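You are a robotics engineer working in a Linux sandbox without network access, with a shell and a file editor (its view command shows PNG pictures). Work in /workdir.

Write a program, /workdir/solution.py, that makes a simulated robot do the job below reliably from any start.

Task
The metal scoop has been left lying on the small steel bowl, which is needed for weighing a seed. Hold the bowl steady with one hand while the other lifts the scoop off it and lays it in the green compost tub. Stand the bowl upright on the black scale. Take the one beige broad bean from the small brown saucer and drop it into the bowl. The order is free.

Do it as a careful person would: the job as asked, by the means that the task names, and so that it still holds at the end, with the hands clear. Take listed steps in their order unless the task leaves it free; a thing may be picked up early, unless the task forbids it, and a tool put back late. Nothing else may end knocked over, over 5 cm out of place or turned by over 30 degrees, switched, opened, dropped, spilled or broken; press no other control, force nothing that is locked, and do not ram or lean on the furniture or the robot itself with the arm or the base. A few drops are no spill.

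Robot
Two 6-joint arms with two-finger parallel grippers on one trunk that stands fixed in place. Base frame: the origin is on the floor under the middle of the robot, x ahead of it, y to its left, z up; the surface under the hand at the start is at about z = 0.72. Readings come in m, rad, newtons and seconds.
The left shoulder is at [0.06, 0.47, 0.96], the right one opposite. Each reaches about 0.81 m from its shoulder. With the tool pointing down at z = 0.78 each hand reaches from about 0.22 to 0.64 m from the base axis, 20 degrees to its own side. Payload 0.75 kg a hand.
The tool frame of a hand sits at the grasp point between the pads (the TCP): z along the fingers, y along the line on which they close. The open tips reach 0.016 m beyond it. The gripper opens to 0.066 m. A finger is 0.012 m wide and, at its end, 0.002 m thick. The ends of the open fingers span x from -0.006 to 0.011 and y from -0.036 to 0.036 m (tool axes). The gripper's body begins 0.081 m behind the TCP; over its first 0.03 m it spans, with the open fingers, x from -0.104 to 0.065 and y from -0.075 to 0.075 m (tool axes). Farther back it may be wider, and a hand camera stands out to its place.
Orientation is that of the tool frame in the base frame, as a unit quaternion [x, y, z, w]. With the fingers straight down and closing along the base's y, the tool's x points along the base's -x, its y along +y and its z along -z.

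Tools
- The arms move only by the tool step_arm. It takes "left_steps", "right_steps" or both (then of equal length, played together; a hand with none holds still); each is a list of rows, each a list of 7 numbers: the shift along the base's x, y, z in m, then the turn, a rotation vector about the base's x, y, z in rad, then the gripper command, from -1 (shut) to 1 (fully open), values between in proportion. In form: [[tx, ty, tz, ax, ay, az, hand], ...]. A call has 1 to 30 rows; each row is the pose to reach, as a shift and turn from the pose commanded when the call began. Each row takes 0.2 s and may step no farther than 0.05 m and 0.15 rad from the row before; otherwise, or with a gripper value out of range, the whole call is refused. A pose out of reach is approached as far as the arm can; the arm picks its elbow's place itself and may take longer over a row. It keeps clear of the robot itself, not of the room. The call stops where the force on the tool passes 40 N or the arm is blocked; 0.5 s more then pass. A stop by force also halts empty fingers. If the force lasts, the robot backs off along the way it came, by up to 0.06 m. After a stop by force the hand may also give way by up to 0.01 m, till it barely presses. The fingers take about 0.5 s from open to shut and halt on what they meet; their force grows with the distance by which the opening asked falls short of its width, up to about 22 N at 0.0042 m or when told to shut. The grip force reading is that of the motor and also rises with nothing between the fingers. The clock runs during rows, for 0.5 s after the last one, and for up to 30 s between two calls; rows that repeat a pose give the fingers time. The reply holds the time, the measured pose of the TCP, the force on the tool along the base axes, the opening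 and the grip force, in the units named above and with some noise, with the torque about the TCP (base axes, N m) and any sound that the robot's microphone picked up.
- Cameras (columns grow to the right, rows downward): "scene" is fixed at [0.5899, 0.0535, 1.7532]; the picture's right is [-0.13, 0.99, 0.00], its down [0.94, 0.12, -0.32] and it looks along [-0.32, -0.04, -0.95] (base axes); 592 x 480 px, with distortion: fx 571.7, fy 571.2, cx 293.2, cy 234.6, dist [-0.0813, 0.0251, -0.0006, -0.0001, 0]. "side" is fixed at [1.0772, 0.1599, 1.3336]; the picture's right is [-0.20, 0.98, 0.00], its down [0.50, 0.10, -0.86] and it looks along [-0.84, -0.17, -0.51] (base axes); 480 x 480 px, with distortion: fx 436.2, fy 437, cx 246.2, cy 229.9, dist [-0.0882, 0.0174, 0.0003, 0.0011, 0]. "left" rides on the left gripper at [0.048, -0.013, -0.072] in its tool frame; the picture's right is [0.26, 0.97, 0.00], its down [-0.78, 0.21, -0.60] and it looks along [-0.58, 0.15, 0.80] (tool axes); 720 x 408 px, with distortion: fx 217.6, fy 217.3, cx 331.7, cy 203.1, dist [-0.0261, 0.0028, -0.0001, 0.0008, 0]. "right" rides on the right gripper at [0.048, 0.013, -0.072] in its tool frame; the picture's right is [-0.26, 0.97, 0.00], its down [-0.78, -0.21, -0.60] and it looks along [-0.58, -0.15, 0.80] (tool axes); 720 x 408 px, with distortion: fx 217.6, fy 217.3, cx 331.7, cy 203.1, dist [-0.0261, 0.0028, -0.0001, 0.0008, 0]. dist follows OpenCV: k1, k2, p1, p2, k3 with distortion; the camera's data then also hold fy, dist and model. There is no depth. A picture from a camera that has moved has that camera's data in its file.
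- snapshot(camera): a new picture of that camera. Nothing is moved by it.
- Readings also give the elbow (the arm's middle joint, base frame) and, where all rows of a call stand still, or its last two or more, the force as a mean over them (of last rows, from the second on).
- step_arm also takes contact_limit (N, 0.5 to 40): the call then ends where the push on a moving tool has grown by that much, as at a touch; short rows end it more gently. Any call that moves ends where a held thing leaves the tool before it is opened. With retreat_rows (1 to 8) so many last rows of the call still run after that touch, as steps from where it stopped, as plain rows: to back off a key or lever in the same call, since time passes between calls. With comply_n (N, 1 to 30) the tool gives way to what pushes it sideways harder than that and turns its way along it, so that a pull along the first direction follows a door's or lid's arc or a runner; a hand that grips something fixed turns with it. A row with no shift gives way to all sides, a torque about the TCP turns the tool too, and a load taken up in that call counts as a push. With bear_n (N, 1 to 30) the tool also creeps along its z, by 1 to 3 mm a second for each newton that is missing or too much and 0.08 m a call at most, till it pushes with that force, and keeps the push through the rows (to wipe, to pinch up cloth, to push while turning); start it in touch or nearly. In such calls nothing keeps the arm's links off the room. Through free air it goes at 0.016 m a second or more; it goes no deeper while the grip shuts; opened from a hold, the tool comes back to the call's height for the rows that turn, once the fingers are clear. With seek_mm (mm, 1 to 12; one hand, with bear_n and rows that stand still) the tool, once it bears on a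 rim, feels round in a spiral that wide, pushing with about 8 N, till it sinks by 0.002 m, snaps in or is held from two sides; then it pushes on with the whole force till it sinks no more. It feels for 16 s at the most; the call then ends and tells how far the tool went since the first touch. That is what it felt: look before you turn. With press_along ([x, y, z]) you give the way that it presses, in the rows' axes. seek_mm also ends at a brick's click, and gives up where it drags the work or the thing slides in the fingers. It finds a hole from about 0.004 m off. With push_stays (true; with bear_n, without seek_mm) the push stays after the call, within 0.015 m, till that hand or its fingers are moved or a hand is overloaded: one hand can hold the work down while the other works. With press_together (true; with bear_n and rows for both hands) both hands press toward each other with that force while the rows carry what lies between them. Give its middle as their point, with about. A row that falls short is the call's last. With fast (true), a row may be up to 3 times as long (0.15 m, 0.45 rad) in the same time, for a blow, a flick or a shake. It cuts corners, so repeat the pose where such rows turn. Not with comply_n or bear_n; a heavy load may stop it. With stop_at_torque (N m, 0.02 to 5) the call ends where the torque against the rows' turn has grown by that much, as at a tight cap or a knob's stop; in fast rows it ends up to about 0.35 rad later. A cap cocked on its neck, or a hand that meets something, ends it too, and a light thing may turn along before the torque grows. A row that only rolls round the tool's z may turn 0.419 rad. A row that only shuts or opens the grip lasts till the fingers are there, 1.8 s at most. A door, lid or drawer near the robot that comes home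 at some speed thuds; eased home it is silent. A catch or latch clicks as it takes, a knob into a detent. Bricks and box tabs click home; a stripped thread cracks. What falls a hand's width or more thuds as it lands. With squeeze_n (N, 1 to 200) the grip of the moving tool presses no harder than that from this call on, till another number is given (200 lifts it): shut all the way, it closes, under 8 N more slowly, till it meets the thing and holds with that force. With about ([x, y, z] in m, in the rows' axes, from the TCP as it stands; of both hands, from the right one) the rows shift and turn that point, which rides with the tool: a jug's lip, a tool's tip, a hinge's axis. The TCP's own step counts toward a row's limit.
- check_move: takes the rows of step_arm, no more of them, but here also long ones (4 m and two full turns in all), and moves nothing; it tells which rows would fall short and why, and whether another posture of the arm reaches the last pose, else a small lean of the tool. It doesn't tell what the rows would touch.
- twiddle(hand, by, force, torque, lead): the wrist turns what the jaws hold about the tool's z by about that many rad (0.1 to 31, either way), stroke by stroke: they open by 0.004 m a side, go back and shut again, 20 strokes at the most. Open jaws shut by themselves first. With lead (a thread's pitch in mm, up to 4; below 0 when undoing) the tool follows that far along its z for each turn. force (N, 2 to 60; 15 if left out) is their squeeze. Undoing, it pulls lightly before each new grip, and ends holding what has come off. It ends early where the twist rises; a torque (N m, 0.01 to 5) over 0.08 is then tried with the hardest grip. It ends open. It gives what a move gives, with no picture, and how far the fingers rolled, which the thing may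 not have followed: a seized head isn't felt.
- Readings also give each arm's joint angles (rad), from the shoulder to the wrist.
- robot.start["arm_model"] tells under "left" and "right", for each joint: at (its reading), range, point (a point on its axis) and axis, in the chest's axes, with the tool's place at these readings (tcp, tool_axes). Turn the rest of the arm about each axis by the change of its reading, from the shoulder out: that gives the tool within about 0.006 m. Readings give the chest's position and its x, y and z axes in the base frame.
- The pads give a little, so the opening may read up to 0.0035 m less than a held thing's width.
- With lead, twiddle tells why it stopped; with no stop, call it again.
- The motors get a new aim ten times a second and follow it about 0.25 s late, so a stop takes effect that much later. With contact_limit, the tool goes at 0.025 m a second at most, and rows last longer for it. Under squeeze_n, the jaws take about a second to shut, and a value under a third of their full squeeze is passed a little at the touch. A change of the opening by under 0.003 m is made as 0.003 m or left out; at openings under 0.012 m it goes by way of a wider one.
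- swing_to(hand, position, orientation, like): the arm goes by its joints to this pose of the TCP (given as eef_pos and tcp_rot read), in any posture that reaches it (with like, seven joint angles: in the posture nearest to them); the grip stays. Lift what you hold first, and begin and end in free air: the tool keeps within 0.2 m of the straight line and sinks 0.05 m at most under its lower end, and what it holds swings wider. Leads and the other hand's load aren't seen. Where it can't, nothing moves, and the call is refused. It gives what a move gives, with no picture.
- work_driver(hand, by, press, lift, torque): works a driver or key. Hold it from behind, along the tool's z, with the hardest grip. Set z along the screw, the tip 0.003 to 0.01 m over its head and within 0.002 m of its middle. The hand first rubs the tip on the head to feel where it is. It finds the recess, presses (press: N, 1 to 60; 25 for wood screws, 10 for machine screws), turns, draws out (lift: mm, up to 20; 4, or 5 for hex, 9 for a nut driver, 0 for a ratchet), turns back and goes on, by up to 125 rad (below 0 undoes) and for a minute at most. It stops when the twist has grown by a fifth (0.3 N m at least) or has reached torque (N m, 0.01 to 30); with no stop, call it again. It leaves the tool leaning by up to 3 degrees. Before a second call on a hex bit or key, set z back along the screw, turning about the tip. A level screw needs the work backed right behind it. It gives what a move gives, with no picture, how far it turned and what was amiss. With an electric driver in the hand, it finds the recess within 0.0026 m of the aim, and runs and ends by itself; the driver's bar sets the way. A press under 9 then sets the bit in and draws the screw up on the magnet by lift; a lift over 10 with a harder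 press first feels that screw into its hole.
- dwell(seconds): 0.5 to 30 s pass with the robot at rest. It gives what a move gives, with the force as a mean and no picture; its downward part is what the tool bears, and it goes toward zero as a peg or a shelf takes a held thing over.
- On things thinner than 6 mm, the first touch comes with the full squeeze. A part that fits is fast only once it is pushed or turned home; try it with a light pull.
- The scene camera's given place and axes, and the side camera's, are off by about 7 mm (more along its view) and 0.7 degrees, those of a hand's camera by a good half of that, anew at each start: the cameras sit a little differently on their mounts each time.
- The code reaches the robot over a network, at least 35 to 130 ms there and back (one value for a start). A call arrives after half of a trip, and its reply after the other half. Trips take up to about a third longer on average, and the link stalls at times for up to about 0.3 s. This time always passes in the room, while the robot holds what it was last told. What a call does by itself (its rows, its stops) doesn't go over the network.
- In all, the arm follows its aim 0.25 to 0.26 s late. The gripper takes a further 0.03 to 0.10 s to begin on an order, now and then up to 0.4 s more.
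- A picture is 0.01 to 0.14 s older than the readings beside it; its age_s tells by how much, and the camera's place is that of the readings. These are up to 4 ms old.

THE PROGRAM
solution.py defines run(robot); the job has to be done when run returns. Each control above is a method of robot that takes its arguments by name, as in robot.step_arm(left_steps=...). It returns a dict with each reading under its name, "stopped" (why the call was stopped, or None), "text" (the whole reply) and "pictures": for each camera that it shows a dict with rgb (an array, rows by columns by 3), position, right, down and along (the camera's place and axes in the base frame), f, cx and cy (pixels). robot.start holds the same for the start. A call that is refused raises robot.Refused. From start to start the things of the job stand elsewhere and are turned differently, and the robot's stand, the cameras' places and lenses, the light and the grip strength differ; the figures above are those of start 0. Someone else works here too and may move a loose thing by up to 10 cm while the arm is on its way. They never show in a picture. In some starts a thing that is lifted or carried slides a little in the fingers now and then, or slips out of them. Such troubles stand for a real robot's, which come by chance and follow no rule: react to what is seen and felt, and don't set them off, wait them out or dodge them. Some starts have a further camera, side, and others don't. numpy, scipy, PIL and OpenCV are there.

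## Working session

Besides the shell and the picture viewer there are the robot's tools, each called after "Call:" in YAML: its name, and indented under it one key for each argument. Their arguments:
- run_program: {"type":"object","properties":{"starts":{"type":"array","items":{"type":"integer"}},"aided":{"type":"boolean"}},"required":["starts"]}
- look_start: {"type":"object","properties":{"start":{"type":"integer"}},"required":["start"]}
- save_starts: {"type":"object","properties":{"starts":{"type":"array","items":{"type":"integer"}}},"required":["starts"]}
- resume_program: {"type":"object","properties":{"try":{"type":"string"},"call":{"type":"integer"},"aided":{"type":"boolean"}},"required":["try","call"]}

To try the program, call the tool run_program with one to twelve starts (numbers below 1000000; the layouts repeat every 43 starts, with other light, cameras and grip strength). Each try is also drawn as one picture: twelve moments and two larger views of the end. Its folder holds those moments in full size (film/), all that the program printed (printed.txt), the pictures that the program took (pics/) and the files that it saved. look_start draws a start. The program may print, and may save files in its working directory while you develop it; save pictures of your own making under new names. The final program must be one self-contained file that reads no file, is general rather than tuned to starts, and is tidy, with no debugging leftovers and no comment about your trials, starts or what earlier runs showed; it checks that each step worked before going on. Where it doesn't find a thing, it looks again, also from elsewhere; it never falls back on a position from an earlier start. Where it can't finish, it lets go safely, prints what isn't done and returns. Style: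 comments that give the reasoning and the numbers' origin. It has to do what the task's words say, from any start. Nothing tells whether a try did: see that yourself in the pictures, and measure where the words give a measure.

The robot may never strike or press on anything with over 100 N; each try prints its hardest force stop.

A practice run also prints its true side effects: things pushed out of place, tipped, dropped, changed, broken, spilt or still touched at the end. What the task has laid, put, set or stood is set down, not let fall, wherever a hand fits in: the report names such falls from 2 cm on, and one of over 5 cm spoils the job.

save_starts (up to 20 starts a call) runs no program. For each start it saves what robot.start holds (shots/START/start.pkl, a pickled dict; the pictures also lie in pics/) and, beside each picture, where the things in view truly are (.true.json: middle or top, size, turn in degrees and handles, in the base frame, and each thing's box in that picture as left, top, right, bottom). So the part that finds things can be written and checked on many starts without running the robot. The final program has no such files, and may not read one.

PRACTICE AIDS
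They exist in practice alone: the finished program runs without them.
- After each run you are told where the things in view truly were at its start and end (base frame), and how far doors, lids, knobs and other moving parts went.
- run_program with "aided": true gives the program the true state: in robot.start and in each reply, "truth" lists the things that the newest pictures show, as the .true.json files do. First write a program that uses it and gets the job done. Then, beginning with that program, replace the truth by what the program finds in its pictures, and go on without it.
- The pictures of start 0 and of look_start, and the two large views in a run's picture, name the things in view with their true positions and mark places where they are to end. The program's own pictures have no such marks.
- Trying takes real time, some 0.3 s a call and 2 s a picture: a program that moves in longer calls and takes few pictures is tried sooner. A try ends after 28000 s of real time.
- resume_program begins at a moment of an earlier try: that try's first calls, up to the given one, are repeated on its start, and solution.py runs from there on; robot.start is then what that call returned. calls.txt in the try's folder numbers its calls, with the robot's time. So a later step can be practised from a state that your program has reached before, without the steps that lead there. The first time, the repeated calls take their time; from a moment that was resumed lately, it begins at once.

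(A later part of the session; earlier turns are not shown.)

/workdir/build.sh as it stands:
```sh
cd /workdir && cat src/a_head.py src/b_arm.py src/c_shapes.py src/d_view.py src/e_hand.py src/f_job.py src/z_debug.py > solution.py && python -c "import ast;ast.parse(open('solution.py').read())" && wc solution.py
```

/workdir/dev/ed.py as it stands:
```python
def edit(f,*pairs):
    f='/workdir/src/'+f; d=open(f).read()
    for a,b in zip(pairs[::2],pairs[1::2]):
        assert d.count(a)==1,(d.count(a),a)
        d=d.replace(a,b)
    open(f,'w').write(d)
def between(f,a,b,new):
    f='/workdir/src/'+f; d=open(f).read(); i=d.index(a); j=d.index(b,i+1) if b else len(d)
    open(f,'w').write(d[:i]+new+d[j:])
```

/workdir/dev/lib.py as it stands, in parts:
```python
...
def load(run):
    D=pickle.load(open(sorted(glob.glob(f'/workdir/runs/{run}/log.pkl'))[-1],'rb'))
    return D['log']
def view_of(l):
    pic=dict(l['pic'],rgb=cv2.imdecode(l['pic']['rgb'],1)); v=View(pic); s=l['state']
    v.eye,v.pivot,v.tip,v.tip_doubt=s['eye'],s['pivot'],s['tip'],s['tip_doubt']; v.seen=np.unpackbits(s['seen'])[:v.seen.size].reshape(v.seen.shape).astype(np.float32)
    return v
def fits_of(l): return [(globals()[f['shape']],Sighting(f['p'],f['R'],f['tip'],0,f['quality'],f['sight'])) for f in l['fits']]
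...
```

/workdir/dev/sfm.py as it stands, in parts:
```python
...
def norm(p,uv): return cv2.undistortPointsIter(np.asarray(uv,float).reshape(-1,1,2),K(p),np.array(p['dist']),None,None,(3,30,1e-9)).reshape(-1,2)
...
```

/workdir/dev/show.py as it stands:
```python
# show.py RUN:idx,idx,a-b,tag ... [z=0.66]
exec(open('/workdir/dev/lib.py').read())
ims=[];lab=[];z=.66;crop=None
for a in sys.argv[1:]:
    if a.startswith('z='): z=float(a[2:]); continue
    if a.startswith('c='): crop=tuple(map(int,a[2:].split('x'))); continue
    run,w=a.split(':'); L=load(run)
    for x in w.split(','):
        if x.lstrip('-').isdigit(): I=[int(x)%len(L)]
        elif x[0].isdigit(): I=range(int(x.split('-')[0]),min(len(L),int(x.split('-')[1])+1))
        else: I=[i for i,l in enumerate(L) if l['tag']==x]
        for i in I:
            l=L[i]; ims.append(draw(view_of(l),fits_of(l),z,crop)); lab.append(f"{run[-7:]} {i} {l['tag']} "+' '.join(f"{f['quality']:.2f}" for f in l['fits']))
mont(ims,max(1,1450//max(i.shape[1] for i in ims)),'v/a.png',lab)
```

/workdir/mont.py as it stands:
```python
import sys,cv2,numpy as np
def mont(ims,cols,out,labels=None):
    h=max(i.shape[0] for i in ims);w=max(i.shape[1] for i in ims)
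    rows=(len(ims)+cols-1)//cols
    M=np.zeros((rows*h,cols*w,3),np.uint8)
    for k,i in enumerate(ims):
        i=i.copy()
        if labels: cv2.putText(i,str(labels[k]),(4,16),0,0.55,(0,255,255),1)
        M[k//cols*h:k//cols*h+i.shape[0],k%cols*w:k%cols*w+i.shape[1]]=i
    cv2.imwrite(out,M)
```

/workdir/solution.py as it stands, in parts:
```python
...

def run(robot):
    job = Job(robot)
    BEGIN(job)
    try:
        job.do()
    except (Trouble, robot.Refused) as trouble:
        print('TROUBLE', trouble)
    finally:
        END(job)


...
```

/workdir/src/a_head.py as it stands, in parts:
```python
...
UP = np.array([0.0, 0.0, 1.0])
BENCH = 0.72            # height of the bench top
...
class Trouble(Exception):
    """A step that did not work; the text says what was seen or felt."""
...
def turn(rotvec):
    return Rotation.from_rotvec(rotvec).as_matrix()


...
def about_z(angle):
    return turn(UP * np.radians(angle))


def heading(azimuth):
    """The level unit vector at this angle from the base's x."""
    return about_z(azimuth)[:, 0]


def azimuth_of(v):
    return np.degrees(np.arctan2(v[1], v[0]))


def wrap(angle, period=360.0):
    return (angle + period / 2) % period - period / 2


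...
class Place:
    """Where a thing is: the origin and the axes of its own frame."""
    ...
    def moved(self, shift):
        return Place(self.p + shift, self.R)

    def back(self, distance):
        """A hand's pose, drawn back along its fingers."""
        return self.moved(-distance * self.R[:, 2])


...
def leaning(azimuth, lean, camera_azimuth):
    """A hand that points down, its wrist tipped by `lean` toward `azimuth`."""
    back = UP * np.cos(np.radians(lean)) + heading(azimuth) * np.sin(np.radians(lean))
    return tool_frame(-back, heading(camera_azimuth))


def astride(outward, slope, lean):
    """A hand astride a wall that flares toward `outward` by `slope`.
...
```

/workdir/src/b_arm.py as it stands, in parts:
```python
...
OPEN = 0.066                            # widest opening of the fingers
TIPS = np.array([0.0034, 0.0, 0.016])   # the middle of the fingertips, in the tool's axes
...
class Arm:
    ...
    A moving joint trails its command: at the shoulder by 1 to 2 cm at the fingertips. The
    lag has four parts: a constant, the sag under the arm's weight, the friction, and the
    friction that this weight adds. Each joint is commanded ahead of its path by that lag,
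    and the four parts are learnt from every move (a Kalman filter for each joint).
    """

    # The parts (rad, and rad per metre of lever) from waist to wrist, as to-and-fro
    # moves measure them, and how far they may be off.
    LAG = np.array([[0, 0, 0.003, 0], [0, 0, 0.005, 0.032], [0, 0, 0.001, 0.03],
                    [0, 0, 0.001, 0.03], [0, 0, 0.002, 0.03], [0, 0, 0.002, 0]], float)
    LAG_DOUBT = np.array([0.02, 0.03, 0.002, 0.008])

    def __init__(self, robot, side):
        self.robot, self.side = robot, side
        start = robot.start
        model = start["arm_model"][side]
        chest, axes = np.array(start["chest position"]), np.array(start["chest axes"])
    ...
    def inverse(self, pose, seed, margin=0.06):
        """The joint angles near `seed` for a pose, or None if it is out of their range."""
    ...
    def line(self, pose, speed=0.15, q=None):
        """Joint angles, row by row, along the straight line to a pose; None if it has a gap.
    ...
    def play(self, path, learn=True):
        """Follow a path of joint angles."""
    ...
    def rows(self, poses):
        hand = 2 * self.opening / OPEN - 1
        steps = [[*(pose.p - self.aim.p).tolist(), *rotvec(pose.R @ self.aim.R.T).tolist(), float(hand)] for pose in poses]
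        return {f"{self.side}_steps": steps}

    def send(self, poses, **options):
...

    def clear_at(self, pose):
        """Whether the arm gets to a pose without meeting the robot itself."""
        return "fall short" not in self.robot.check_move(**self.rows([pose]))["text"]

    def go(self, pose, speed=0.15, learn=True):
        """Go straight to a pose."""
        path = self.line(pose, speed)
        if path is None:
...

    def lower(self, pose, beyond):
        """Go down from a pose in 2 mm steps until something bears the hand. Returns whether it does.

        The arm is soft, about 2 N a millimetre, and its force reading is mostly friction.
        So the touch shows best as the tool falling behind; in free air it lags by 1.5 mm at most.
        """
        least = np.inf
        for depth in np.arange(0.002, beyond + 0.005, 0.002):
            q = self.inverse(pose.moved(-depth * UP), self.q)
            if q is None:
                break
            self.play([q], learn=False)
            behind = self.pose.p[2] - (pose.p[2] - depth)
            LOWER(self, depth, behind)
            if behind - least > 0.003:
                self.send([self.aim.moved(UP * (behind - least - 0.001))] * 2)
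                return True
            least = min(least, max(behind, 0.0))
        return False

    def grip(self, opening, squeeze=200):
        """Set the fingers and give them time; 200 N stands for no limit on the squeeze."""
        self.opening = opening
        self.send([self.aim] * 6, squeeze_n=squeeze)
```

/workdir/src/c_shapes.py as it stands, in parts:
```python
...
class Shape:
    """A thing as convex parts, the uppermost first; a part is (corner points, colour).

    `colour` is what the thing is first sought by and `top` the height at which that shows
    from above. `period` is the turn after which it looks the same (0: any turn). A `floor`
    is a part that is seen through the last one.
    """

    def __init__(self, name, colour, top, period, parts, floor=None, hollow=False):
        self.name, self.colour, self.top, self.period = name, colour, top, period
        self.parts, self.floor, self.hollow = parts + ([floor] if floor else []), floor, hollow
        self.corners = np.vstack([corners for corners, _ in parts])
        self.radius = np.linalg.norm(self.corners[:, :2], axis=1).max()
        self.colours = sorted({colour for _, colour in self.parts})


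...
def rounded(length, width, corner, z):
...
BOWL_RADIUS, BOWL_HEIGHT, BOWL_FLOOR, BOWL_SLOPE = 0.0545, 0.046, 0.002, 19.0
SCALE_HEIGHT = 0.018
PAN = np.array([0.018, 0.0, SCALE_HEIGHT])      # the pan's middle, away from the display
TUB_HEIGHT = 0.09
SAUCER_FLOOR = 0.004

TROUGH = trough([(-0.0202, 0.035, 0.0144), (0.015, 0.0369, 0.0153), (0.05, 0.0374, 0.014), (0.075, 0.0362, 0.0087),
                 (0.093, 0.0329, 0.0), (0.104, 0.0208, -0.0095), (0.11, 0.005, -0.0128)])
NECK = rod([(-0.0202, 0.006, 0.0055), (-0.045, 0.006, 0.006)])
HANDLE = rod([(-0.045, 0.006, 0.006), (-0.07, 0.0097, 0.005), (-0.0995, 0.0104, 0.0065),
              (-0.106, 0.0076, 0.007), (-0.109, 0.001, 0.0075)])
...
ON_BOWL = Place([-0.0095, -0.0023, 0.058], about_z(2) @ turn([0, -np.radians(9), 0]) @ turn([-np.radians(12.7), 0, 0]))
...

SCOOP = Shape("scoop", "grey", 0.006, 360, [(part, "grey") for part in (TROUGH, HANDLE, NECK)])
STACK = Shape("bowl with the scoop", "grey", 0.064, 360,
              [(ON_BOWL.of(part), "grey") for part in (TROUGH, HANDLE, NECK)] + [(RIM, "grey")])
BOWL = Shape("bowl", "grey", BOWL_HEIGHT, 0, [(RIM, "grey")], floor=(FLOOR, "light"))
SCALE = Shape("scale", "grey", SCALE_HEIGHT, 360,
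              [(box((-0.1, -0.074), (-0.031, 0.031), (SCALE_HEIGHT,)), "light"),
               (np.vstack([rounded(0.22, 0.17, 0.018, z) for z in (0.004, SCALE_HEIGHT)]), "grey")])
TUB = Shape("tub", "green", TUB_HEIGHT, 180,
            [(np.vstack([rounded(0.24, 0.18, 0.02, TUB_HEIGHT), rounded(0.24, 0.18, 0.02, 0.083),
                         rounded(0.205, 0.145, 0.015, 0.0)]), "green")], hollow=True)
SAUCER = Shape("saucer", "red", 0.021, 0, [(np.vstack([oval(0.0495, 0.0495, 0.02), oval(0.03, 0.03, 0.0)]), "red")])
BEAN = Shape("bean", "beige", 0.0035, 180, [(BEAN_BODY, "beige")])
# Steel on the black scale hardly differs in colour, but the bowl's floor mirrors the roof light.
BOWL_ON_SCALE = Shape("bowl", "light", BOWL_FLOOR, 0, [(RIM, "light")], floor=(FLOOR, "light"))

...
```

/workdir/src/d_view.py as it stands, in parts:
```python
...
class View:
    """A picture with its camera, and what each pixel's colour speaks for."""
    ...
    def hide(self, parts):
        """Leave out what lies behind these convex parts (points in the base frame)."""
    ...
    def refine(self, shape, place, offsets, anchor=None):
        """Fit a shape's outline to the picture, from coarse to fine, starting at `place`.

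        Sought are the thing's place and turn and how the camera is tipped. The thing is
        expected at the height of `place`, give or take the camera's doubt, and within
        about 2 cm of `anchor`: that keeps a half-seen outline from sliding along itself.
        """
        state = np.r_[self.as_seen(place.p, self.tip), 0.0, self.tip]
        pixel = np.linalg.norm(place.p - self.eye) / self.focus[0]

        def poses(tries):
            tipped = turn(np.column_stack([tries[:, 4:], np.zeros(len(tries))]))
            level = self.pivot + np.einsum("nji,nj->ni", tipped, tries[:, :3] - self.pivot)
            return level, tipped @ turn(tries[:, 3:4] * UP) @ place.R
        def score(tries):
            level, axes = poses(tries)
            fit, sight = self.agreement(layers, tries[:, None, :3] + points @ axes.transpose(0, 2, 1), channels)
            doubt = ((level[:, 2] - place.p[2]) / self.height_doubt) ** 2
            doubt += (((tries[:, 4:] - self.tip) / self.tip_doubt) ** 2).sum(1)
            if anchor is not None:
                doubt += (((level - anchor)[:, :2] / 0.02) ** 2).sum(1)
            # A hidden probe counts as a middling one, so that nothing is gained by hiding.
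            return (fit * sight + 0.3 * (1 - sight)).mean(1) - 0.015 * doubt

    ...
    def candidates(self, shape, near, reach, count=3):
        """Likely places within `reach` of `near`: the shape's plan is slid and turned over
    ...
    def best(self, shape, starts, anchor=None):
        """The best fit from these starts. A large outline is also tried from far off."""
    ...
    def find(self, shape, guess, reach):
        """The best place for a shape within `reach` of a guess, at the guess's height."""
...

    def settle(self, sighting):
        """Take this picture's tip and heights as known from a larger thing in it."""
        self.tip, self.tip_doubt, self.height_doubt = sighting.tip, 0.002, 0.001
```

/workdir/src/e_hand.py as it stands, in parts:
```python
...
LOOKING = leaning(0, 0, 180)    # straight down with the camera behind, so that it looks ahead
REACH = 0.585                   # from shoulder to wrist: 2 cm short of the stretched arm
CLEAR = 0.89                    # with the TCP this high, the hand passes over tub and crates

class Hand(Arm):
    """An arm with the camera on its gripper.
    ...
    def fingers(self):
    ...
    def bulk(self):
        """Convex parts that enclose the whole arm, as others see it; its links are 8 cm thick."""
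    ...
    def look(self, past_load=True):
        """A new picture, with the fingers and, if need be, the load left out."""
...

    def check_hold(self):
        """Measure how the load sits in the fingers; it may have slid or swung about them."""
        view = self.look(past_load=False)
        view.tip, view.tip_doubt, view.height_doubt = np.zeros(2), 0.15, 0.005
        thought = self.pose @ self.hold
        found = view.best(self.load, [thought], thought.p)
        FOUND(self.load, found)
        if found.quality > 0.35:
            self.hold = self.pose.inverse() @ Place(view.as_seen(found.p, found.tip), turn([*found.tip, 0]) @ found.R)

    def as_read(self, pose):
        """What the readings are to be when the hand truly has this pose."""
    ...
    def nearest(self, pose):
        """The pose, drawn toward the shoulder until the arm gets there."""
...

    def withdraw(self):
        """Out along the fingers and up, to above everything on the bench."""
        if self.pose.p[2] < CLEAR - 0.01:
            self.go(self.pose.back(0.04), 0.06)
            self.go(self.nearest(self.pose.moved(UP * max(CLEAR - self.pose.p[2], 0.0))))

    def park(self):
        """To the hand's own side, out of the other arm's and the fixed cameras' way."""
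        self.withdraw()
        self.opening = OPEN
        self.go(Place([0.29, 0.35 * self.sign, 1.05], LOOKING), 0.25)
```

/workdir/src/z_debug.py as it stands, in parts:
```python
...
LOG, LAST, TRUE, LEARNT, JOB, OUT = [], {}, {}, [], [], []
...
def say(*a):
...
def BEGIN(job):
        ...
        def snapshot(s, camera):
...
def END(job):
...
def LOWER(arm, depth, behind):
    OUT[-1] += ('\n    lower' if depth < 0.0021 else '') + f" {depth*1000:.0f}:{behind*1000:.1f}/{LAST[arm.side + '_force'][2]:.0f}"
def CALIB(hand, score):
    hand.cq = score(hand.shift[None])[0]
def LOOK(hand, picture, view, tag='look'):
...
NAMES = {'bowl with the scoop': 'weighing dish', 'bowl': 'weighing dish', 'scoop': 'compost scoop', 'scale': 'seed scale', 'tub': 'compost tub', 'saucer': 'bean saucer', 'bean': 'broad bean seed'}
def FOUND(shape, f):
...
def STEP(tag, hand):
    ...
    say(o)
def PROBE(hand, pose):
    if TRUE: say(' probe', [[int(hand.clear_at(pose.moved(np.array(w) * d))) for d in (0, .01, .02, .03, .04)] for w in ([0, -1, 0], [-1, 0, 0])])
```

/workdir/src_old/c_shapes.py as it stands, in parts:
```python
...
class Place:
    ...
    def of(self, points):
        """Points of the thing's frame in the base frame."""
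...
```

```bash
cd /workdir && cat > dev/p1.py <<'E'

def run(robot):
    hand = Hand(robot, 'right')
    hand.opening = 0.026
    hand.go(Place([0.27, -0.1, 0.9], leaning(0, 0, -90)))
    for x in (0.23, 0.215, 0.20):
        for skew in (0, -30, -45, -60, -90, 45):
            o = f'x {x} skew {skew}:'
            for across in (0, 6, 12):
                o += f' | a{across} '
                for lean in ((0,) if skew == 0 else (10, 20, 30)):
                    side = -90 + skew
                    R = turn(np.radians(across) * np.cross(UP, heading(side + 90))) @ leaning(side + (180 if skew < 0 else 0), lean, side)
                    pose = Place(np.array([x, -0.1, 0.7275]) - R @ TIPS, R)
                    t = robot.check_move(**hand.rows([pose.back(0.08), pose]))['text']
                    o += '0' if 'fall short' in t else '1'
            print(o)
    print(t)
E
cat src/a_head.py src/b_arm.py src/c_shapes.py src/d_view.py src/e_hand.py src/z_debug.py dev/p1.py > solution.py; sed -i 's/^def run(robot):$/def run(robot):\n    LAST["t"]=0/' solution.py
```

```text
(no output)
```

Call:
run_program:
  starts: [12]
  aided: true

```text
start 12: the program ran to its end; ended at 14 s after 145 calls; force stops 0; side effects: none; picture: runs/011_start12/film.png
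truly, at the start (base frame, m): weighing dish middle [0.355, 0.0, 0.743], turned -90.0 degrees; compost scoop middle [0.355, -0.009, 0.778], turned -89.0 degrees; compost tub middle [0.313, 0.313, 0.765], turned 85.0 degrees; seed scale pan top [0.343, -0.25, 0.738], turned -90.0 degrees; broad bean seed middle [0.23, -0.1, 0.727], turned -90.0 degrees; wire card holder middle [0.587, -0.33, 0.983], turned -90.0 degrees; seed scale middle [0.325, -0.25, 0.729], turned -90.0 degrees; tansy leaves middle [0.615, -0.141, 0.844], turned to 0.1 degrees (shut 0.0, open 75.0); tansy leaves middle [0.575, -0.02, 0.842], turned to 0.3 degrees (shut 0.0, open 75.0); seed scale tare button middle [0.239, -0.305, 0.739], slid to -0.0 (shut 0.0, open 0.002); tansy leaves middle [0.616, -0.088, 0.831], turned to 0.0 degrees (shut 0.0, open 75.0); bean saucer middle [0.23, -0.1, 0.73], turned -90.0 degrees; tansy plant middle [0.618, -0.119, 0.766], turned -86.0 degrees; tansy leaves middle [0.59, 0.033, 0.844], turned to -0.0 degrees (shut 0.0, open 75.0); tagetes leaves middle [0.619, -0.439, 0.882], turned to 0.1 degrees (shut 0.0, open 75.0); tansy leaves middle [0.701, -0.08, 0.873], turned to 0.4 degrees (shut 0.0, open 75.0)
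truly, at the end (base frame, m): weighing dish middle [0.355, 0.0, 0.743], turned -90.0 degrees; compost scoop middle [0.355, -0.009, 0.778], turned -89.0 degrees; compost tub middle [0.313, 0.313, 0.765], turned 85.0 degrees; seed scale pan top [0.343, -0.25, 0.738], turned -90.0 degrees; broad bean seed middle [0.23, -0.1, 0.727], turned -90.0 degrees; bean saucer middle [0.23, -0.1, 0.73], turned -90.0 degrees; seed scale middle [0.325, -0.25, 0.729], turned -90.0 degrees; seed scale tare button middle [0.239, -0.305, 0.739], slid to -0.0 (shut 0.0, open 0.002); tansy leaves middle [0.575, -0.02, 0.842], turned to 0.3 degrees (shut 0.0, open 75.0); tansy leaves middle [0.615, -0.141, 0.844], turned to 0.1 degrees (shut 0.0, open 75.0); tansy leaves middle [0.616, -0.088, 0.831], turned to 0.0 degrees (shut 0.0, open 75.0); tansy leaves middle [0.59, 0.033, 0.844], turned to -0.0 degrees (shut 0.0, open 75.0); tansy plant middle [0.588, 0.008, 0.766], turned -93.0 degrees; tansy plant middle [0.618, -0.119, 0.766], turned -86.0 degrees; comfrey leaves middle [0.571, 0.266, 0.861], turned to 0.0 degrees (shut 0.0, open 75.0); comfrey leaves middle [0.566, 0.311, 0.871], turned to 0.2 degrees (shut 0.0, open 75.0)
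truly, parts that move: tansy leaves turns from 0 (shut) to 75 (open) degrees: 0.1 at the start, 0 to 0.1 on the way, 0 at the end; tansy leaves turns from 0 (shut) to 75 (open) degrees: 0.3 at the start, -0 to 0.3 on the way, -0 at the end; seed scale tare button slides from 0 (shut) to 2 (open) mm: -0 at the start, -0 to -0 on the way, -0 at the end; tagetes leaves turns from 0 (shut) to 75 (open) degrees: 0.1 at the start, 0.1 to 0.1 on the way, 0.1 at the end; tansy leaves turns from 0 (shut) to 75 (open) degrees: 0.4 at the start, 0.4 to 0.4 on the way, 0.4 at the end; comfrey leaves turns from 0 (shut) to 75 (open) degrees: 0 at the start, 0 to 0.2 on the way, 0.2 at the end
x 0.23 skew 0: | a0 0 | a6 0 | a12 1
x 0.23 skew -30: | a0 001 | a6 111 | a12 111
x 0.23 skew -45: | a0 111 | a6 111 | a12 111
x 0.23 skew -60: | a0 111 | a6 111 | a12 111
x 0.23 skew -90: | a0 111 | a6 111 | a12 111
x 0.23 skew 45: | a0 011 | a6 111 | a12 111
x 0.215 skew 0: | a0 0 | a6 0 | a12 1
x 0.215 skew -30: | a0 000 | a6 001 | a12 111
x 0.215 skew -45: | a0 001 | a6 011 | a12 111
x 0.215 skew -60: | a0 011 | a6 111 | a12 111
x 0.215 skew -90: | a0 011 | a6 011 | a12 011
x 0.215 skew 45: | a0 001 | a6 011 | a12 111
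x 0.2 skew 0: | a0 0 | a6 0 | a12 0
x 0.2 skew -30: | a0 000 | a6 000 | a12 000
x 0.2 skew -45: | a0 000 | a6 001 | a12 011
x 0.2 skew -60: | a0 011 | a6 011 | a12 011
x 0.2 skew -90: | a0 011 | a6 011 | a12 011
x 0.2 skew 45: | a0 000 | a6 000 | a12 011
every row is in reach
```

```bash
cd /workdir && cat > dev/q2.py <<'E'
exec(open('/workdir/dev/lib.py').read())
def tub(L,W,c,zt=0.083,Lb=.205,Wb=.145): return Shape("tub", "green", TUB_HEIGHT, 180,[(np.vstack([rounded(L,W,c,TUB_HEIGHT), rounded(L,W,c,zt), rounded(Lb,Wb,0.015,0.0)]), "green")], hollow=True)
Ls=[l for r in ('009_start0','010_start1','010_start12','010_start25') for l in load(r) if any(f['shape']=='TUB' for f in l['fits'])]
for name,sh in (('old',TUB),('c12',tub(.24,.18,.012)),('big',tub(.248,.188,.02)),('big c14',tub(.246,.186,.014))):
    o=name
    for l in Ls:
        v=view_of(l); f=[f for s,f in fits_of(l) if s is TUB][0]; v.height_doubt=.03
        g=v.best(sh,[Place([*f.p[:2],.72],f.R)],f.p); o+=f" | {l['cam'][0]} {(g.p[2]-.72)*1000:.0f} {g.quality:.2f}"
    print(o)
E
python dev/q2.py; python dev/show.py 010_start1:0,1 010_start12:1 z=2 c=470x420
```

```text
old | s 49 0.73 | l 13 0.77 | l -2 0.83 | l 10 0.83 | l 13 0.76 | s 39 0.74 | l 11 0.77 | l -4 0.81 | l 2 0.73 | l 11 0.77 | s 20 0.62 | l 1 0.73 | l -2 0.76 | l -4 0.79 | l 8 0.76 | s 40 0.72 | l 4 0.75
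c12 | s 47 0.69 | l 12 0.72 | l -1 0.83 | l 6 0.79 | l 12 0.73 | s 37 0.69 | l 11 0.73 | l -1 0.76 | l 1 0.68 | l 10 0.74 | s 18 0.62 | l 1 0.69 | l -2 0.71 | l -7 0.76 | l 8 0.71 | s 38 0.68 | l 3 0.71
big | s 15 0.72 | l 1 0.76 | l -5 0.83 | l 5 0.84 | l 1 0.76 | s 6 0.74 | l -0 0.76 | l -5 0.82 | l -2 0.72 | l -1 0.76 | s 19 0.67 | l -8 0.74 | l -7 0.76 | l -7 0.79 | l -2 0.76 | s 3 0.73 | l -6 0.75
big c14 | s 22 0.69 | l 3 0.72 | l -4 0.83 | l 4 0.81 | l 4 0.73 | s 13 0.70 | l 3 0.74 | l -8 0.76 | l -1 0.69 | l 1 0.74 | s 22 0.64 | l -6 0.70 | l -2 0.71 | l -8 0.78 | l 1 0.73 | s 11 0.70 | l -4 0.72
```

View /workdir/v/a.png

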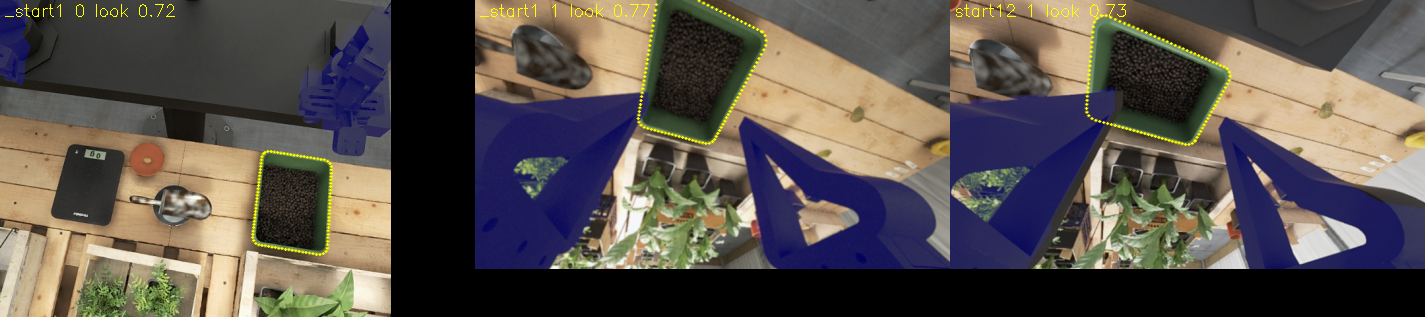

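```bash
cd /workdir
cat > dev/u1.py <<'E'
exec(open('/workdir/dev/ed.py').read())
edit('b_arm.py',
'''    LAG = np.array([[0, 0, 0.003, 0], [0, 0, 0.005, 0.032],''','''    LAG = np.array([[0, 0, 0.002, 0], [0, 0, 0.005, 0.035],''')
between('b_arm.py','    def lower(','    def grip(','''    def feel(self, pose, way, distance, step, give):
        """Go on from a pose in short steps. Returns whether something held the hand back.

        The arm is soft, about 2 N a millimetre, and its force reading is mostly friction.
        So a touch shows best as the tool falling behind: by `give` within two steps, or by
        twice that in all. In free air it loses 2 mm in two steps at the most.
        """
        lags = [max((pose.p - self.pose.p) @ way, 0.0)] * 2
        for depth in np.linspace(0, distance, int(distance / step + 0.5) + 1)[1:]:
            q = self.inverse(pose.moved(way * depth), self.q)
            if q is None:
                raise Trouble(f"the {self.side} hand is at the end of its reach")
            self.play([q], learn=False)
            lags.append((pose.p - self.pose.p) @ way + depth)
            LOWER(self, depth, lags[-1])
            pressed = lags[-1] - max(lags[-3], 0.0)
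            if pressed > give or lags[-1] - max(min(lags), 0.0) > 2 * give:
                self.send([self.aim.moved(-way * max(pressed - 0.001, 0.0))] * 2)
                return True
        return False

    def lower(self, pose, distance):
        """Go down from a pose until something bears the hand."""
        if not self.feel(pose, -UP, distance, 0.002, 0.0028):
            raise Trouble(f"the {self.side} hand meets nothing on its way down")

''')
edit('c_shapes.py',
'''    from above. `period` is the turn after which it looks the same (0: any turn). A `floor`
    is a part that is seen through the last one.
    """

    def __init__(self, name, colour, top, period, parts, floor=None, hollow=False):
        self.name, self.colour, self.top, self.period = name, colour, top, period
''','''    from above. `period` is the turn after which it looks the same (0: any turn). A `floor`
    is a part that is seen through the last one. `sure` is the least quality of a fit that
    counts: about two thirds of what the true outline gets.
    """

    def __init__(self, name, colour, top, period, sure, parts, floor=None, hollow=False):
        self.name, self.colour, self.top, self.period, self.sure = name, colour, top, period, sure
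''',
'0.006, 360, [','0.006, 360, 0.38, [','0.064, 360,','0.064, 360, 0.36,','BOWL_HEIGHT, 0, [','BOWL_HEIGHT, 0, 0.42, [','"grey", SCALE_HEIGHT, 360,','"grey", SCALE_HEIGHT, 360, 0.55,',
'TUB_HEIGHT, 180,','TUB_HEIGHT, 180, 0.55,','rounded(0.24, 0.18, 0.02, TUB_HEIGHT), rounded(0.24, 0.18, 0.02, 0.083)','rounded(0.244, 0.184, 0.02, TUB_HEIGHT), rounded(0.244, 0.184, 0.02, 0.083)',
'0.021, 0, [','0.021, 0, 0.48, [','0.0035, 180, [','0.0035, 180, 0.38, [','BOWL_FLOOR, 0, [','BOWL_FLOOR, 0, 0.4, [',
'TUB_HEIGHT = 0.09\n','TUB_HEIGHT, COMPOST = 0.09, 0.022\n',
'# Steel on the black scale','''# On the dark compost it is lightness that tells the steel. It lies with its mouth raised by 6 degrees.
LYING = Place([0, 0, 0.021], turn([0, -np.radians(6), 0]))
SCOOP_IN_TUB = Shape("scoop", "light", 0.027, 360, 0.35, [(LYING.of(part), "light") for part in (TROUGH, HANDLE, NECK)])
# Steel on the black scale''')
edit('d_view.py',
'''        expected at the height of `place`, give or take the camera's doubt, and within
        about 2 cm of `anchor`: that keeps a half-seen outline from sliding along itself.''','''        expected at the height of `place`, give or take the camera's doubt, and within about
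        2 cm and 5 degrees of `anchor`: that keeps a half-seen outline from sliding along itself.''',
'''                doubt += (((level - anchor)[:, :2] / 0.02) ** 2).sum(1)
''','''                doubt += (((level - anchor.p)[:, :2] / 0.02) ** 2).sum(1) + (tries[:, 3] / 0.08) ** 2
''',
'''    def settle(''','''    def track(self, shape, last):
        """The place of a thing that was seen before: near there, unless it fits clearly better elsewhere."""
        near = self.best(shape, [last], last)
        other = self.best(shape, self.candidates(shape, last.p, 0.13, 2))
        return other if other.score > near.score + 0.03 else near

    def settle(''')
edit('e_hand.py','view.best(self.load, [thought], thought.p)','view.best(self.load, [thought], thought)','found.quality > 0.35','found.quality > self.load.sure')
E
python dev/u1.py
cat > src/f_job.py <<'E'


# ---------------------------------------------------------------- the job

def pinch(rim, outward, slope, lean, depth):
    """The pose in which the fingertips are `depth` along the fingers beyond a wall's rim."""
    R = astride(outward, slope, lean)
    return Place(rim + R[:, 2] * depth - R @ TIPS, R)


class Job:
    def __init__(self, robot):
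        self.robot = robot
        self.left, self.right = Hand(robot, "left"), Hand(robot, "right")
        self.fixed = [camera for camera in ("scene", "side") if camera in robot.start["pictures"]]
        self.places = {}        # where each thing was last seen

    # ------------------------------------------------------------ finding things

    def overview(self, camera):
        picture = self.robot.snapshot(camera=camera)["pictures"][camera]
        view = View(picture)
        view.hide(self.left.bulk() + self.right.bulk())
        LOOK(camera, picture, view)
        return view

    def hints(self, hand, shape, height):
        """Places to look at: the last known one, what the fixed cameras show, then all along the bench."""
        if shape.name in self.places:
            yield Place([*self.places[shape.name].p[:2], height], self.places[shape.name].R)
        if not hand.load:
            hand.park()
        for camera in self.fixed:
            found = self.overview(camera).find(shape, Place([0.38, 0.12 * hand.sign, height], np.eye(3)), 0.42)
            FOUND(shape, found)
            yield Place([*found.p[:2], height], found.R)
        for y in (0.1, 0.3, -0.1):
            yield Place([0.38, y * hand.sign, height], np.eye(3))

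    def locate(self, hand, shape, height=BENCH, outlook=None):
        """Find a thing with a hand's camera, from 30 cm above the bench.

        A loaded hand looks from the pose `outlook(place)` instead, and sees less past its load.
        """
        for hint in self.hints(hand, shape, height):
            if hand.load:
                hand.carry(hand.nearest(hand.as_read(outlook(hint))))
            else:
                hand.withdraw()
                hand.opening = OPEN
                hand.go(hand.nearest(Place([hint.p[0] - 0.05, hint.p[1], 1.02], LOOKING)), 0.2)
            view = hand.look()
            found = view.track(shape, hint) if hand.load else view.find(shape, hint, 0.18)
            FOUND(shape, found)
            if found.quality > shape.sure and found.sight > (0.15 if hand.load else 0.5):
                return self.note(hand, shape, found)
        raise Trouble(f"the {shape.name} is not to be seen")

    def note(self, hand, shape, found):
        hand.tip, self.places[shape.name] = found.tip, found
        return found

    def follow(self, hand, shape, slack):
        """Look at a thing again; it has to lie within `slack` of where it was. Returns the view."""
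        view, last = hand.look(), self.places[shape.name]
        found = view.track(shape, last)
        FOUND(shape, found)
        if found.quality > shape.sure:
            self.note(hand, shape, found)
        if found.quality <= shape.sure or np.linalg.norm((found.p - last.p)[:2]) > slack:
            raise Trouble(f"the {shape.name} is not where it was")
        view.settle(found)
        return view

    def close_in(self, hand, grasp, see, stages, within):
        """Go toward the pose `grasp()` in stages, looking anew at each. Returns that pose.

        The joints have play that the readings do not show, so a sideways step right before
        the thing cannot be trusted. The last stage is therefore approached again until the
        picture shows the fingers in line, `within` so much along the way that they close.
        """
        def stage(distance, slack):
            hand.go(hand.as_read(grasp()).back(distance), max(0.04, 1.2 * distance))
            see(slack)

        # The reading's error changes by up to 4 cm with the posture, but little between stages.
        for distance, slack in zip(stages, (0.05, 0.025, 0.025)):
            stage(distance, slack)
        for _ in range(4):
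            pose = hand.as_read(grasp())
            miss = np.abs(pose.inverse().of(hand.pose.p))
            MISS(miss)
            if miss[1] < within and miss[0] < 0.005:
                return pose
            hand.go(pose.back(stages[-1] + 0.012), 0.04, learn=False)
            stage(stages[-1], 0.025)
        raise Trouble(f"the {hand.side} hand does not get in line")

    def take_wall(self, hand, shape, pose, place):
        """Slide the open fingers over a thing's wall and pinch it."""
        distance = (pose.p - hand.pose.p) @ pose.R[:, 2]
        if hand.feel(pose.back(distance), pose.R[:, 2], distance, 0.005, 0.004):
            raise Trouble(f"a fingertip has met the {shape.name}")
        STEP('at ' + shape.name, hand)
        hand.grip(0)
        hand.load, hand.hold = shape, pose.inverse() @ hand.as_read(place)
        STEP('held ' + shape.name, hand)
        hand.check_grip()

    # ------------------------------------------------------------ the scoop

    def near_side(self):
        """The level way across the scoop that points toward the robot."""
        across = heading(self.places[STACK.name].yaw + 90)
        return across if across[0] < 0 else -across

    def hold_bowl(self):
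        """Pinch the rim where the scoop leaves it free, on the robot's side."""
        hand = self.right

        def grasp():
            # The lean keeps the gripper 4 cm from the left one.
            rim = self.places[STACK.name].p + self.near_side() * BOWL_RADIUS + UP * BOWL_HEIGHT
            return pinch(rim, self.near_side(), BOWL_SLOPE, 8, 0.013)

        self.locate(hand, STACK)
        hand.opening = 0.019    # the inner finger has 23 mm between the rim and the scoop
        pose = self.close_in(hand, grasp, lambda slack: self.follow(hand, STACK, slack), (0.12, 0.06, 0.024), 0.003)
        self.take_wall(hand, BOWL, pose, self.places[STACK.name])

    def take_scoop(self):
        """Pinch the scoop's far wall and lift it off.

        Leaning toward the scoop's mouth, this gripper keeps clear of the one at the bowl.
        """
        hand = self.left

        def grasp():
            scoop = self.places[STACK.name] @ ON_BOWL
            far = -self.near_side()
            rim = scoop.of([0.012, 0.0369 * np.sign(far @ scoop.R[:, 1]), 0.0153])
            return pinch(rim, far, 5, 32, 0.017)

        hand.opening = 0.026
        pose = self.close_in(hand, grasp, lambda slack: self.follow(hand, STACK, slack), (0.14, 0.075, 0.04), 0.004)
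        self.take_wall(hand, SCOOP, pose, self.places[STACK.name] @ ON_BOWL)
        # The heavy handle sinks by about 5 degrees once the scoop hangs in the fingers.
        hand.hold = Place(np.zeros(3), turn([0, np.radians(5), 0]) if 0 else np.eye(3)) @ hand.hold
        hand.go(pose.moved([0.005, 0.005, 0.04]), 0.04)
        STEP('scooplift', hand)
        hand.go(pose.moved([0.015, 0.05, 0.085]), 0.08)
        STEP('scooplift2', hand)

    def lay_scoop(self):
        hand = self.left

        def over(tub, lowest):
            """The hand's pose with the scoop's plan in the middle of the tub's.

            The scoop is as long as the tub's floor, so it goes in on the diagonal.
            """
            yaw = min((tub.yaw + a for a in (30, -30, 150, -150)), key=lambda yaw: abs(wrap(yaw - wanted[0])))
            wanted[0] = yaw
            R = about_z(yaw) @ turn([0, -np.radians(12), 0]) @ turn([-np.radians(12.7), 0, 0])
            plan = SCOOP.corners @ R.T @ tub.R
            middle = (plan.max(0) + plan.min(0)) / 2
            return Place(tub.of([-middle[0], -middle[1], lowest - plan[:, 2].min()]), R) @ hand.hold.inverse()

        wanted = [60]
        self.locate(hand, TUB, outlook=lambda tub: over(tub, TUB_HEIGHT + 0.035))
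        STEP('nearTub', hand)
        hand.carry(hand.as_read(over(self.places[TUB.name], TUB_HEIGHT + 0.035)))
        hand.go(hand.as_read(over(self.places[TUB.name], TUB_HEIGHT + 0.015)), 0.05)
        self.follow(hand, TUB, 0.025)
        pose = hand.as_read(over(self.places[TUB.name], COMPOST + 0.02))
        hand.go(pose, 0.05, learn=False)
        STEP('intub0', hand)
        hand.lower(pose, 0.045)
        STEP('intub', hand)
        hand.release(0.02)
        STEP('released', hand)

    def scoop_in_tub(self):
        hand = self.left
        tub = self.locate(hand, TUB)
        view = hand.look()
        view.settle(tub)
        view.height_doubt = 0.006
        scoop = view.find(SCOOP_IN_TUB, tub.moved(UP * COMPOST), 0.05)
        FOUND(SCOOP_IN_TUB, scoop)
        hand.park()

    def clear_bowl(self):
        if not self.left.load:
            if not self.right.load:
                self.hold_bowl()
            self.take_scoop()
        self.lay_scoop()
        self.scoop_in_tub()

    # ------------------------------------------------------------ the bowl

    def stand_bowl(self):
        hand = self.right
        hand.check_grip()
        hand.go(hand.pose.moved(UP * 0.04), 0.04)
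        hand.check_hold()
        STEP('bowllift', hand)

        def over(scale, height):
            # With the hand at this side of the bowl, its camera looks across the scale.
            turned = about_z(130 - azimuth_of(hand.hold.inverse().p))
            return Place(scale.of(PAN + UP * height), turned) @ hand.hold.inverse()

        def outlook(scale):
            # From 5 cm short of the pan the camera sees the display and a corner past the bowl.
            pose = over(scale, 0.04)
            return pose.moved(pose.R[:, 0] * [0.05, 0.05, 0])

        self.locate(hand, SCALE, outlook=outlook)
        hand.go(hand.as_read(over(self.places[SCALE.name], 0.025)), 0.06)
        hand.check_hold()
        self.follow(hand, SCALE, 0.025)
        pose = hand.as_read(over(self.places[SCALE.name], 0.01))
        hand.go(pose, 0.04)
        STEP('overpan', hand)
        hand.lower(pose, 0.03)
        self.places[BOWL.name] = Place((hand.pose @ hand.hold).p, np.eye(3))
        STEP('onscale', hand)
        hand.release(0.018)
        STEP('stood', hand)
        self.locate(hand, BOWL_ON_SCALE, BENCH + SCALE_HEIGHT)

    # ------------------------------------------------------------ the bean

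    def see_bean(self, slack):
        view = self.follow(self.right, SAUCER, slack)
        found = view.find(BEAN, self.places[SAUCER.name].moved(UP * SAUCER_FLOOR), 0.035)
        FOUND(BEAN, found)
        if found.quality < BEAN.sure:
            raise Trouble("the bean is not to be seen in the saucer")
        self.places[BEAN.name] = found

    def take_bean(self):
        hand = self.right
        saucer = self.locate(hand, SAUCER)
        self.places[BEAN.name] = Place(saucer.p + UP * SAUCER_FLOOR, about_z(90))

        def grasp_with(skew, lean, tip):
            bean = self.places[BEAN.name]
            side = -90 + (skew or wrap(bean.yaw + 90, 180))
            R = turn(-np.radians(tip) * heading(side)) @ leaning(side + 180, lean, side)
            return Place(bean.p - R @ TIPS, R)

        # Best is a hand straight down, across the bean. Near the robot's deck the gripper
        # has to be skewed and leant away from it, so as to keep 8 mm clear.
        for posture in ((0, 0, 0), (-30, 15, 6), (-45, 20, 6), (-60, 20, 6), (-90, 30, 0)):
            pose = hand.as_read(grasp_with(*posture)).moved([-0.008, 0, 0])
            if hand.clear_at([pose.back(0.12), pose]):
                break
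        else:
            raise Trouble("the bean lies too near the robot")
        MISS(posture)
        hand.opening = 0.028
        pose = self.close_in(hand, lambda: grasp_with(*posture), self.see_bean, (0.12, 0.05, 0.02), 0.003)
        pose = pose.moved(UP * 0.006)
        hand.go(pose, 0.03, learn=False)
        hand.lower(pose, 0.02)
        STEP('bean0', hand)
        hand.grip(0, 10)
        hand.load, hand.hold = BEAN, Place(TIPS, np.diag([1.0, -1.0, -1.0]))
        STEP('beanheld', hand)
        hand.go(hand.pose.moved(UP * 0.03), 0.04)
        hand.check_grip()
        STEP('beanlift', hand)

    def drop_bean(self):
        hand = self.right
        R = leaning(0, 0, -90)

        def over(bowl):
            return Place(bowl.p + UP * (BOWL_FLOOR + 0.014) - R @ TIPS, R)

        self.locate(hand, BOWL_ON_SCALE, BENCH + SCALE_HEIGHT, lambda bowl: over(bowl).back(0.08))
        pose = self.close_in(hand, lambda: over(self.places[BOWL.name]),
                             lambda slack: self.follow(hand, BOWL_ON_SCALE, slack), (0.045,), 0.005)
        hand.go(pose, 0.04)
        STEP('inbowl', hand)
        hand.release(hand.gap + 0.012)
        hand.go(pose.back(0.08), 0.08)
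        view = self.follow(hand, BOWL_ON_SCALE, 0.025)
        FOUND(BEAN, view.find(BEAN, self.places[BOWL.name].moved(UP * BOWL_FLOOR), 0.035))
        hand.park()

    def move_bean(self):
        if not self.right.load:
            self.take_bean()
        self.drop_bean()

    # ------------------------------------------------------------ the whole

    def recover(self):
        for hand in (self.left, self.right):
            hand.grip(hand.opening)
            if hand.load and hand.gap < EMPTY:
                hand.load = None
            if not hand.load:
                hand.grip(max(hand.opening, 0.019))
                hand.withdraw()

    def attempt(self, step):
        for count in range(3):
            try:
                if count:
                    self.recover()
                return step() or True
            except (Trouble, self.robot.Refused) as trouble:
                print(f"{step.__name__}: {trouble}")
                TROUBLE(self, trouble)
        return False

    def survey(self):
        self.left.park()
        self.right.park()
        self.locate(self.left, TUB)
        self.left.park()
        self.locate(self.right, SCALE)

    def do(self):
        for step in (self.survey, self.clear_bowl, self.stand_bowl, self.move_bean):
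            if not self.attempt(step):
                return


def run(robot):
    job = Job(robot)
    BEGIN(job)
    try:
        job.do()
    finally:
        END(job)
E
cat > dev/u2.py <<'E'
exec(open('/workdir/dev/ed.py').read())
edit('f_job.py','''        # The heavy handle sinks by about 5 degrees once the scoop hangs in the fingers.
        hand.hold = Place(np.zeros(3), turn([0, np.radians(5), 0]) if 0 else np.eye(3)) @ hand.hold
''','')
edit('b_arm.py','''    def clear_at(self, pose):
        """Whether the arm gets to a pose without meeting the robot itself."""
        return "fall short" not in self.robot.check_move(**self.rows([pose]))["text"]''','''    def clear_at(self, poses):
        """Whether the arm gets through these poses without meeting the robot itself."""
        return "fall short" not in self.robot.check_move(**self.rows(poses))["text"]''')
edit('e_hand.py','''CLEAR = 0.89 ''','''EMPTY = 0.0004                  # shut on nothing the gap reads 0, on sheet steel 0.8 mm or more
CLEAR = 0.89 ''',
'''    def check_hold(self):''','''    def check_grip(self):
        if self.gap < EMPTY:
            raise Trouble(f"the {self.load.name} is not between the fingers")

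    def release(self, opening):
        self.check_grip()
        self.load = None
        self.grip(opening)

    def check_hold(self):''',
'''    def withdraw(self):''','''    def carry(self, pose):
        """Take the load to a pose: up first, then across, and only then turned and down."""
        load, goal = self.pose @ self.hold, pose @ self.hold
        rise = UP * max(goal.p[2] - load.p[2], 0.0)
        across = (goal.p - load.p) * [1, 1, 0]
        if rise[2] > 0.01:
            self.go(self.pose.moved(rise), 0.08)
        if np.linalg.norm(across) > 0.1 and self.line(self.pose.moved(across / 2)):
            self.go(self.pose.moved(across / 2), 0.12)
        self.go(pose, 0.1)
        self.check_grip()

    def withdraw(self):''',
'''        self.opening = OPEN
        self.go(Place([0.29, 0.35 * self.sign, 1.05], LOOKING), 0.25)''','''        self.opening = OPEN
        rest = Place([0.29, 0.35 * self.sign, 1.05], LOOKING)
        if np.linalg.norm(rest.p - self.pose.p) > 0.03:
            self.go(rest, 0.25)''')
between('z_debug.py','def PROBE',None,'''def MISS(m): say('   miss', np.array(m) * (1 if isinstance(m, tuple) else 1000))
def TROUBLE(job, t):
    say('TROUBLE', t); job.overview('scene'); LOG[-1]['tag'] = 'trouble'
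    if TRUE: say('     ' + ' | '.join(f"{n.split()[1]} {np.array(TRUE[n]['centre'])*1000} y{TRUE[n]['yaw']:.0f} t{TRUE[n]['tilt']}" for n in dict.fromkeys(NAMES.values()) if n in TRUE))
''')
edit('z_debug.py',"""('\\n    lower' if depth < 0.0021 else '')""","""('' if OUT[-1].endswith('N') else '\\n    feel')""","""[2]:.0f}"
def CALIB""","""[2]:.0f}N"
def CALIB""")
E
python dev/u2.py && sh build.sh
```

```text
 1183  6913 57723 solution.py
```

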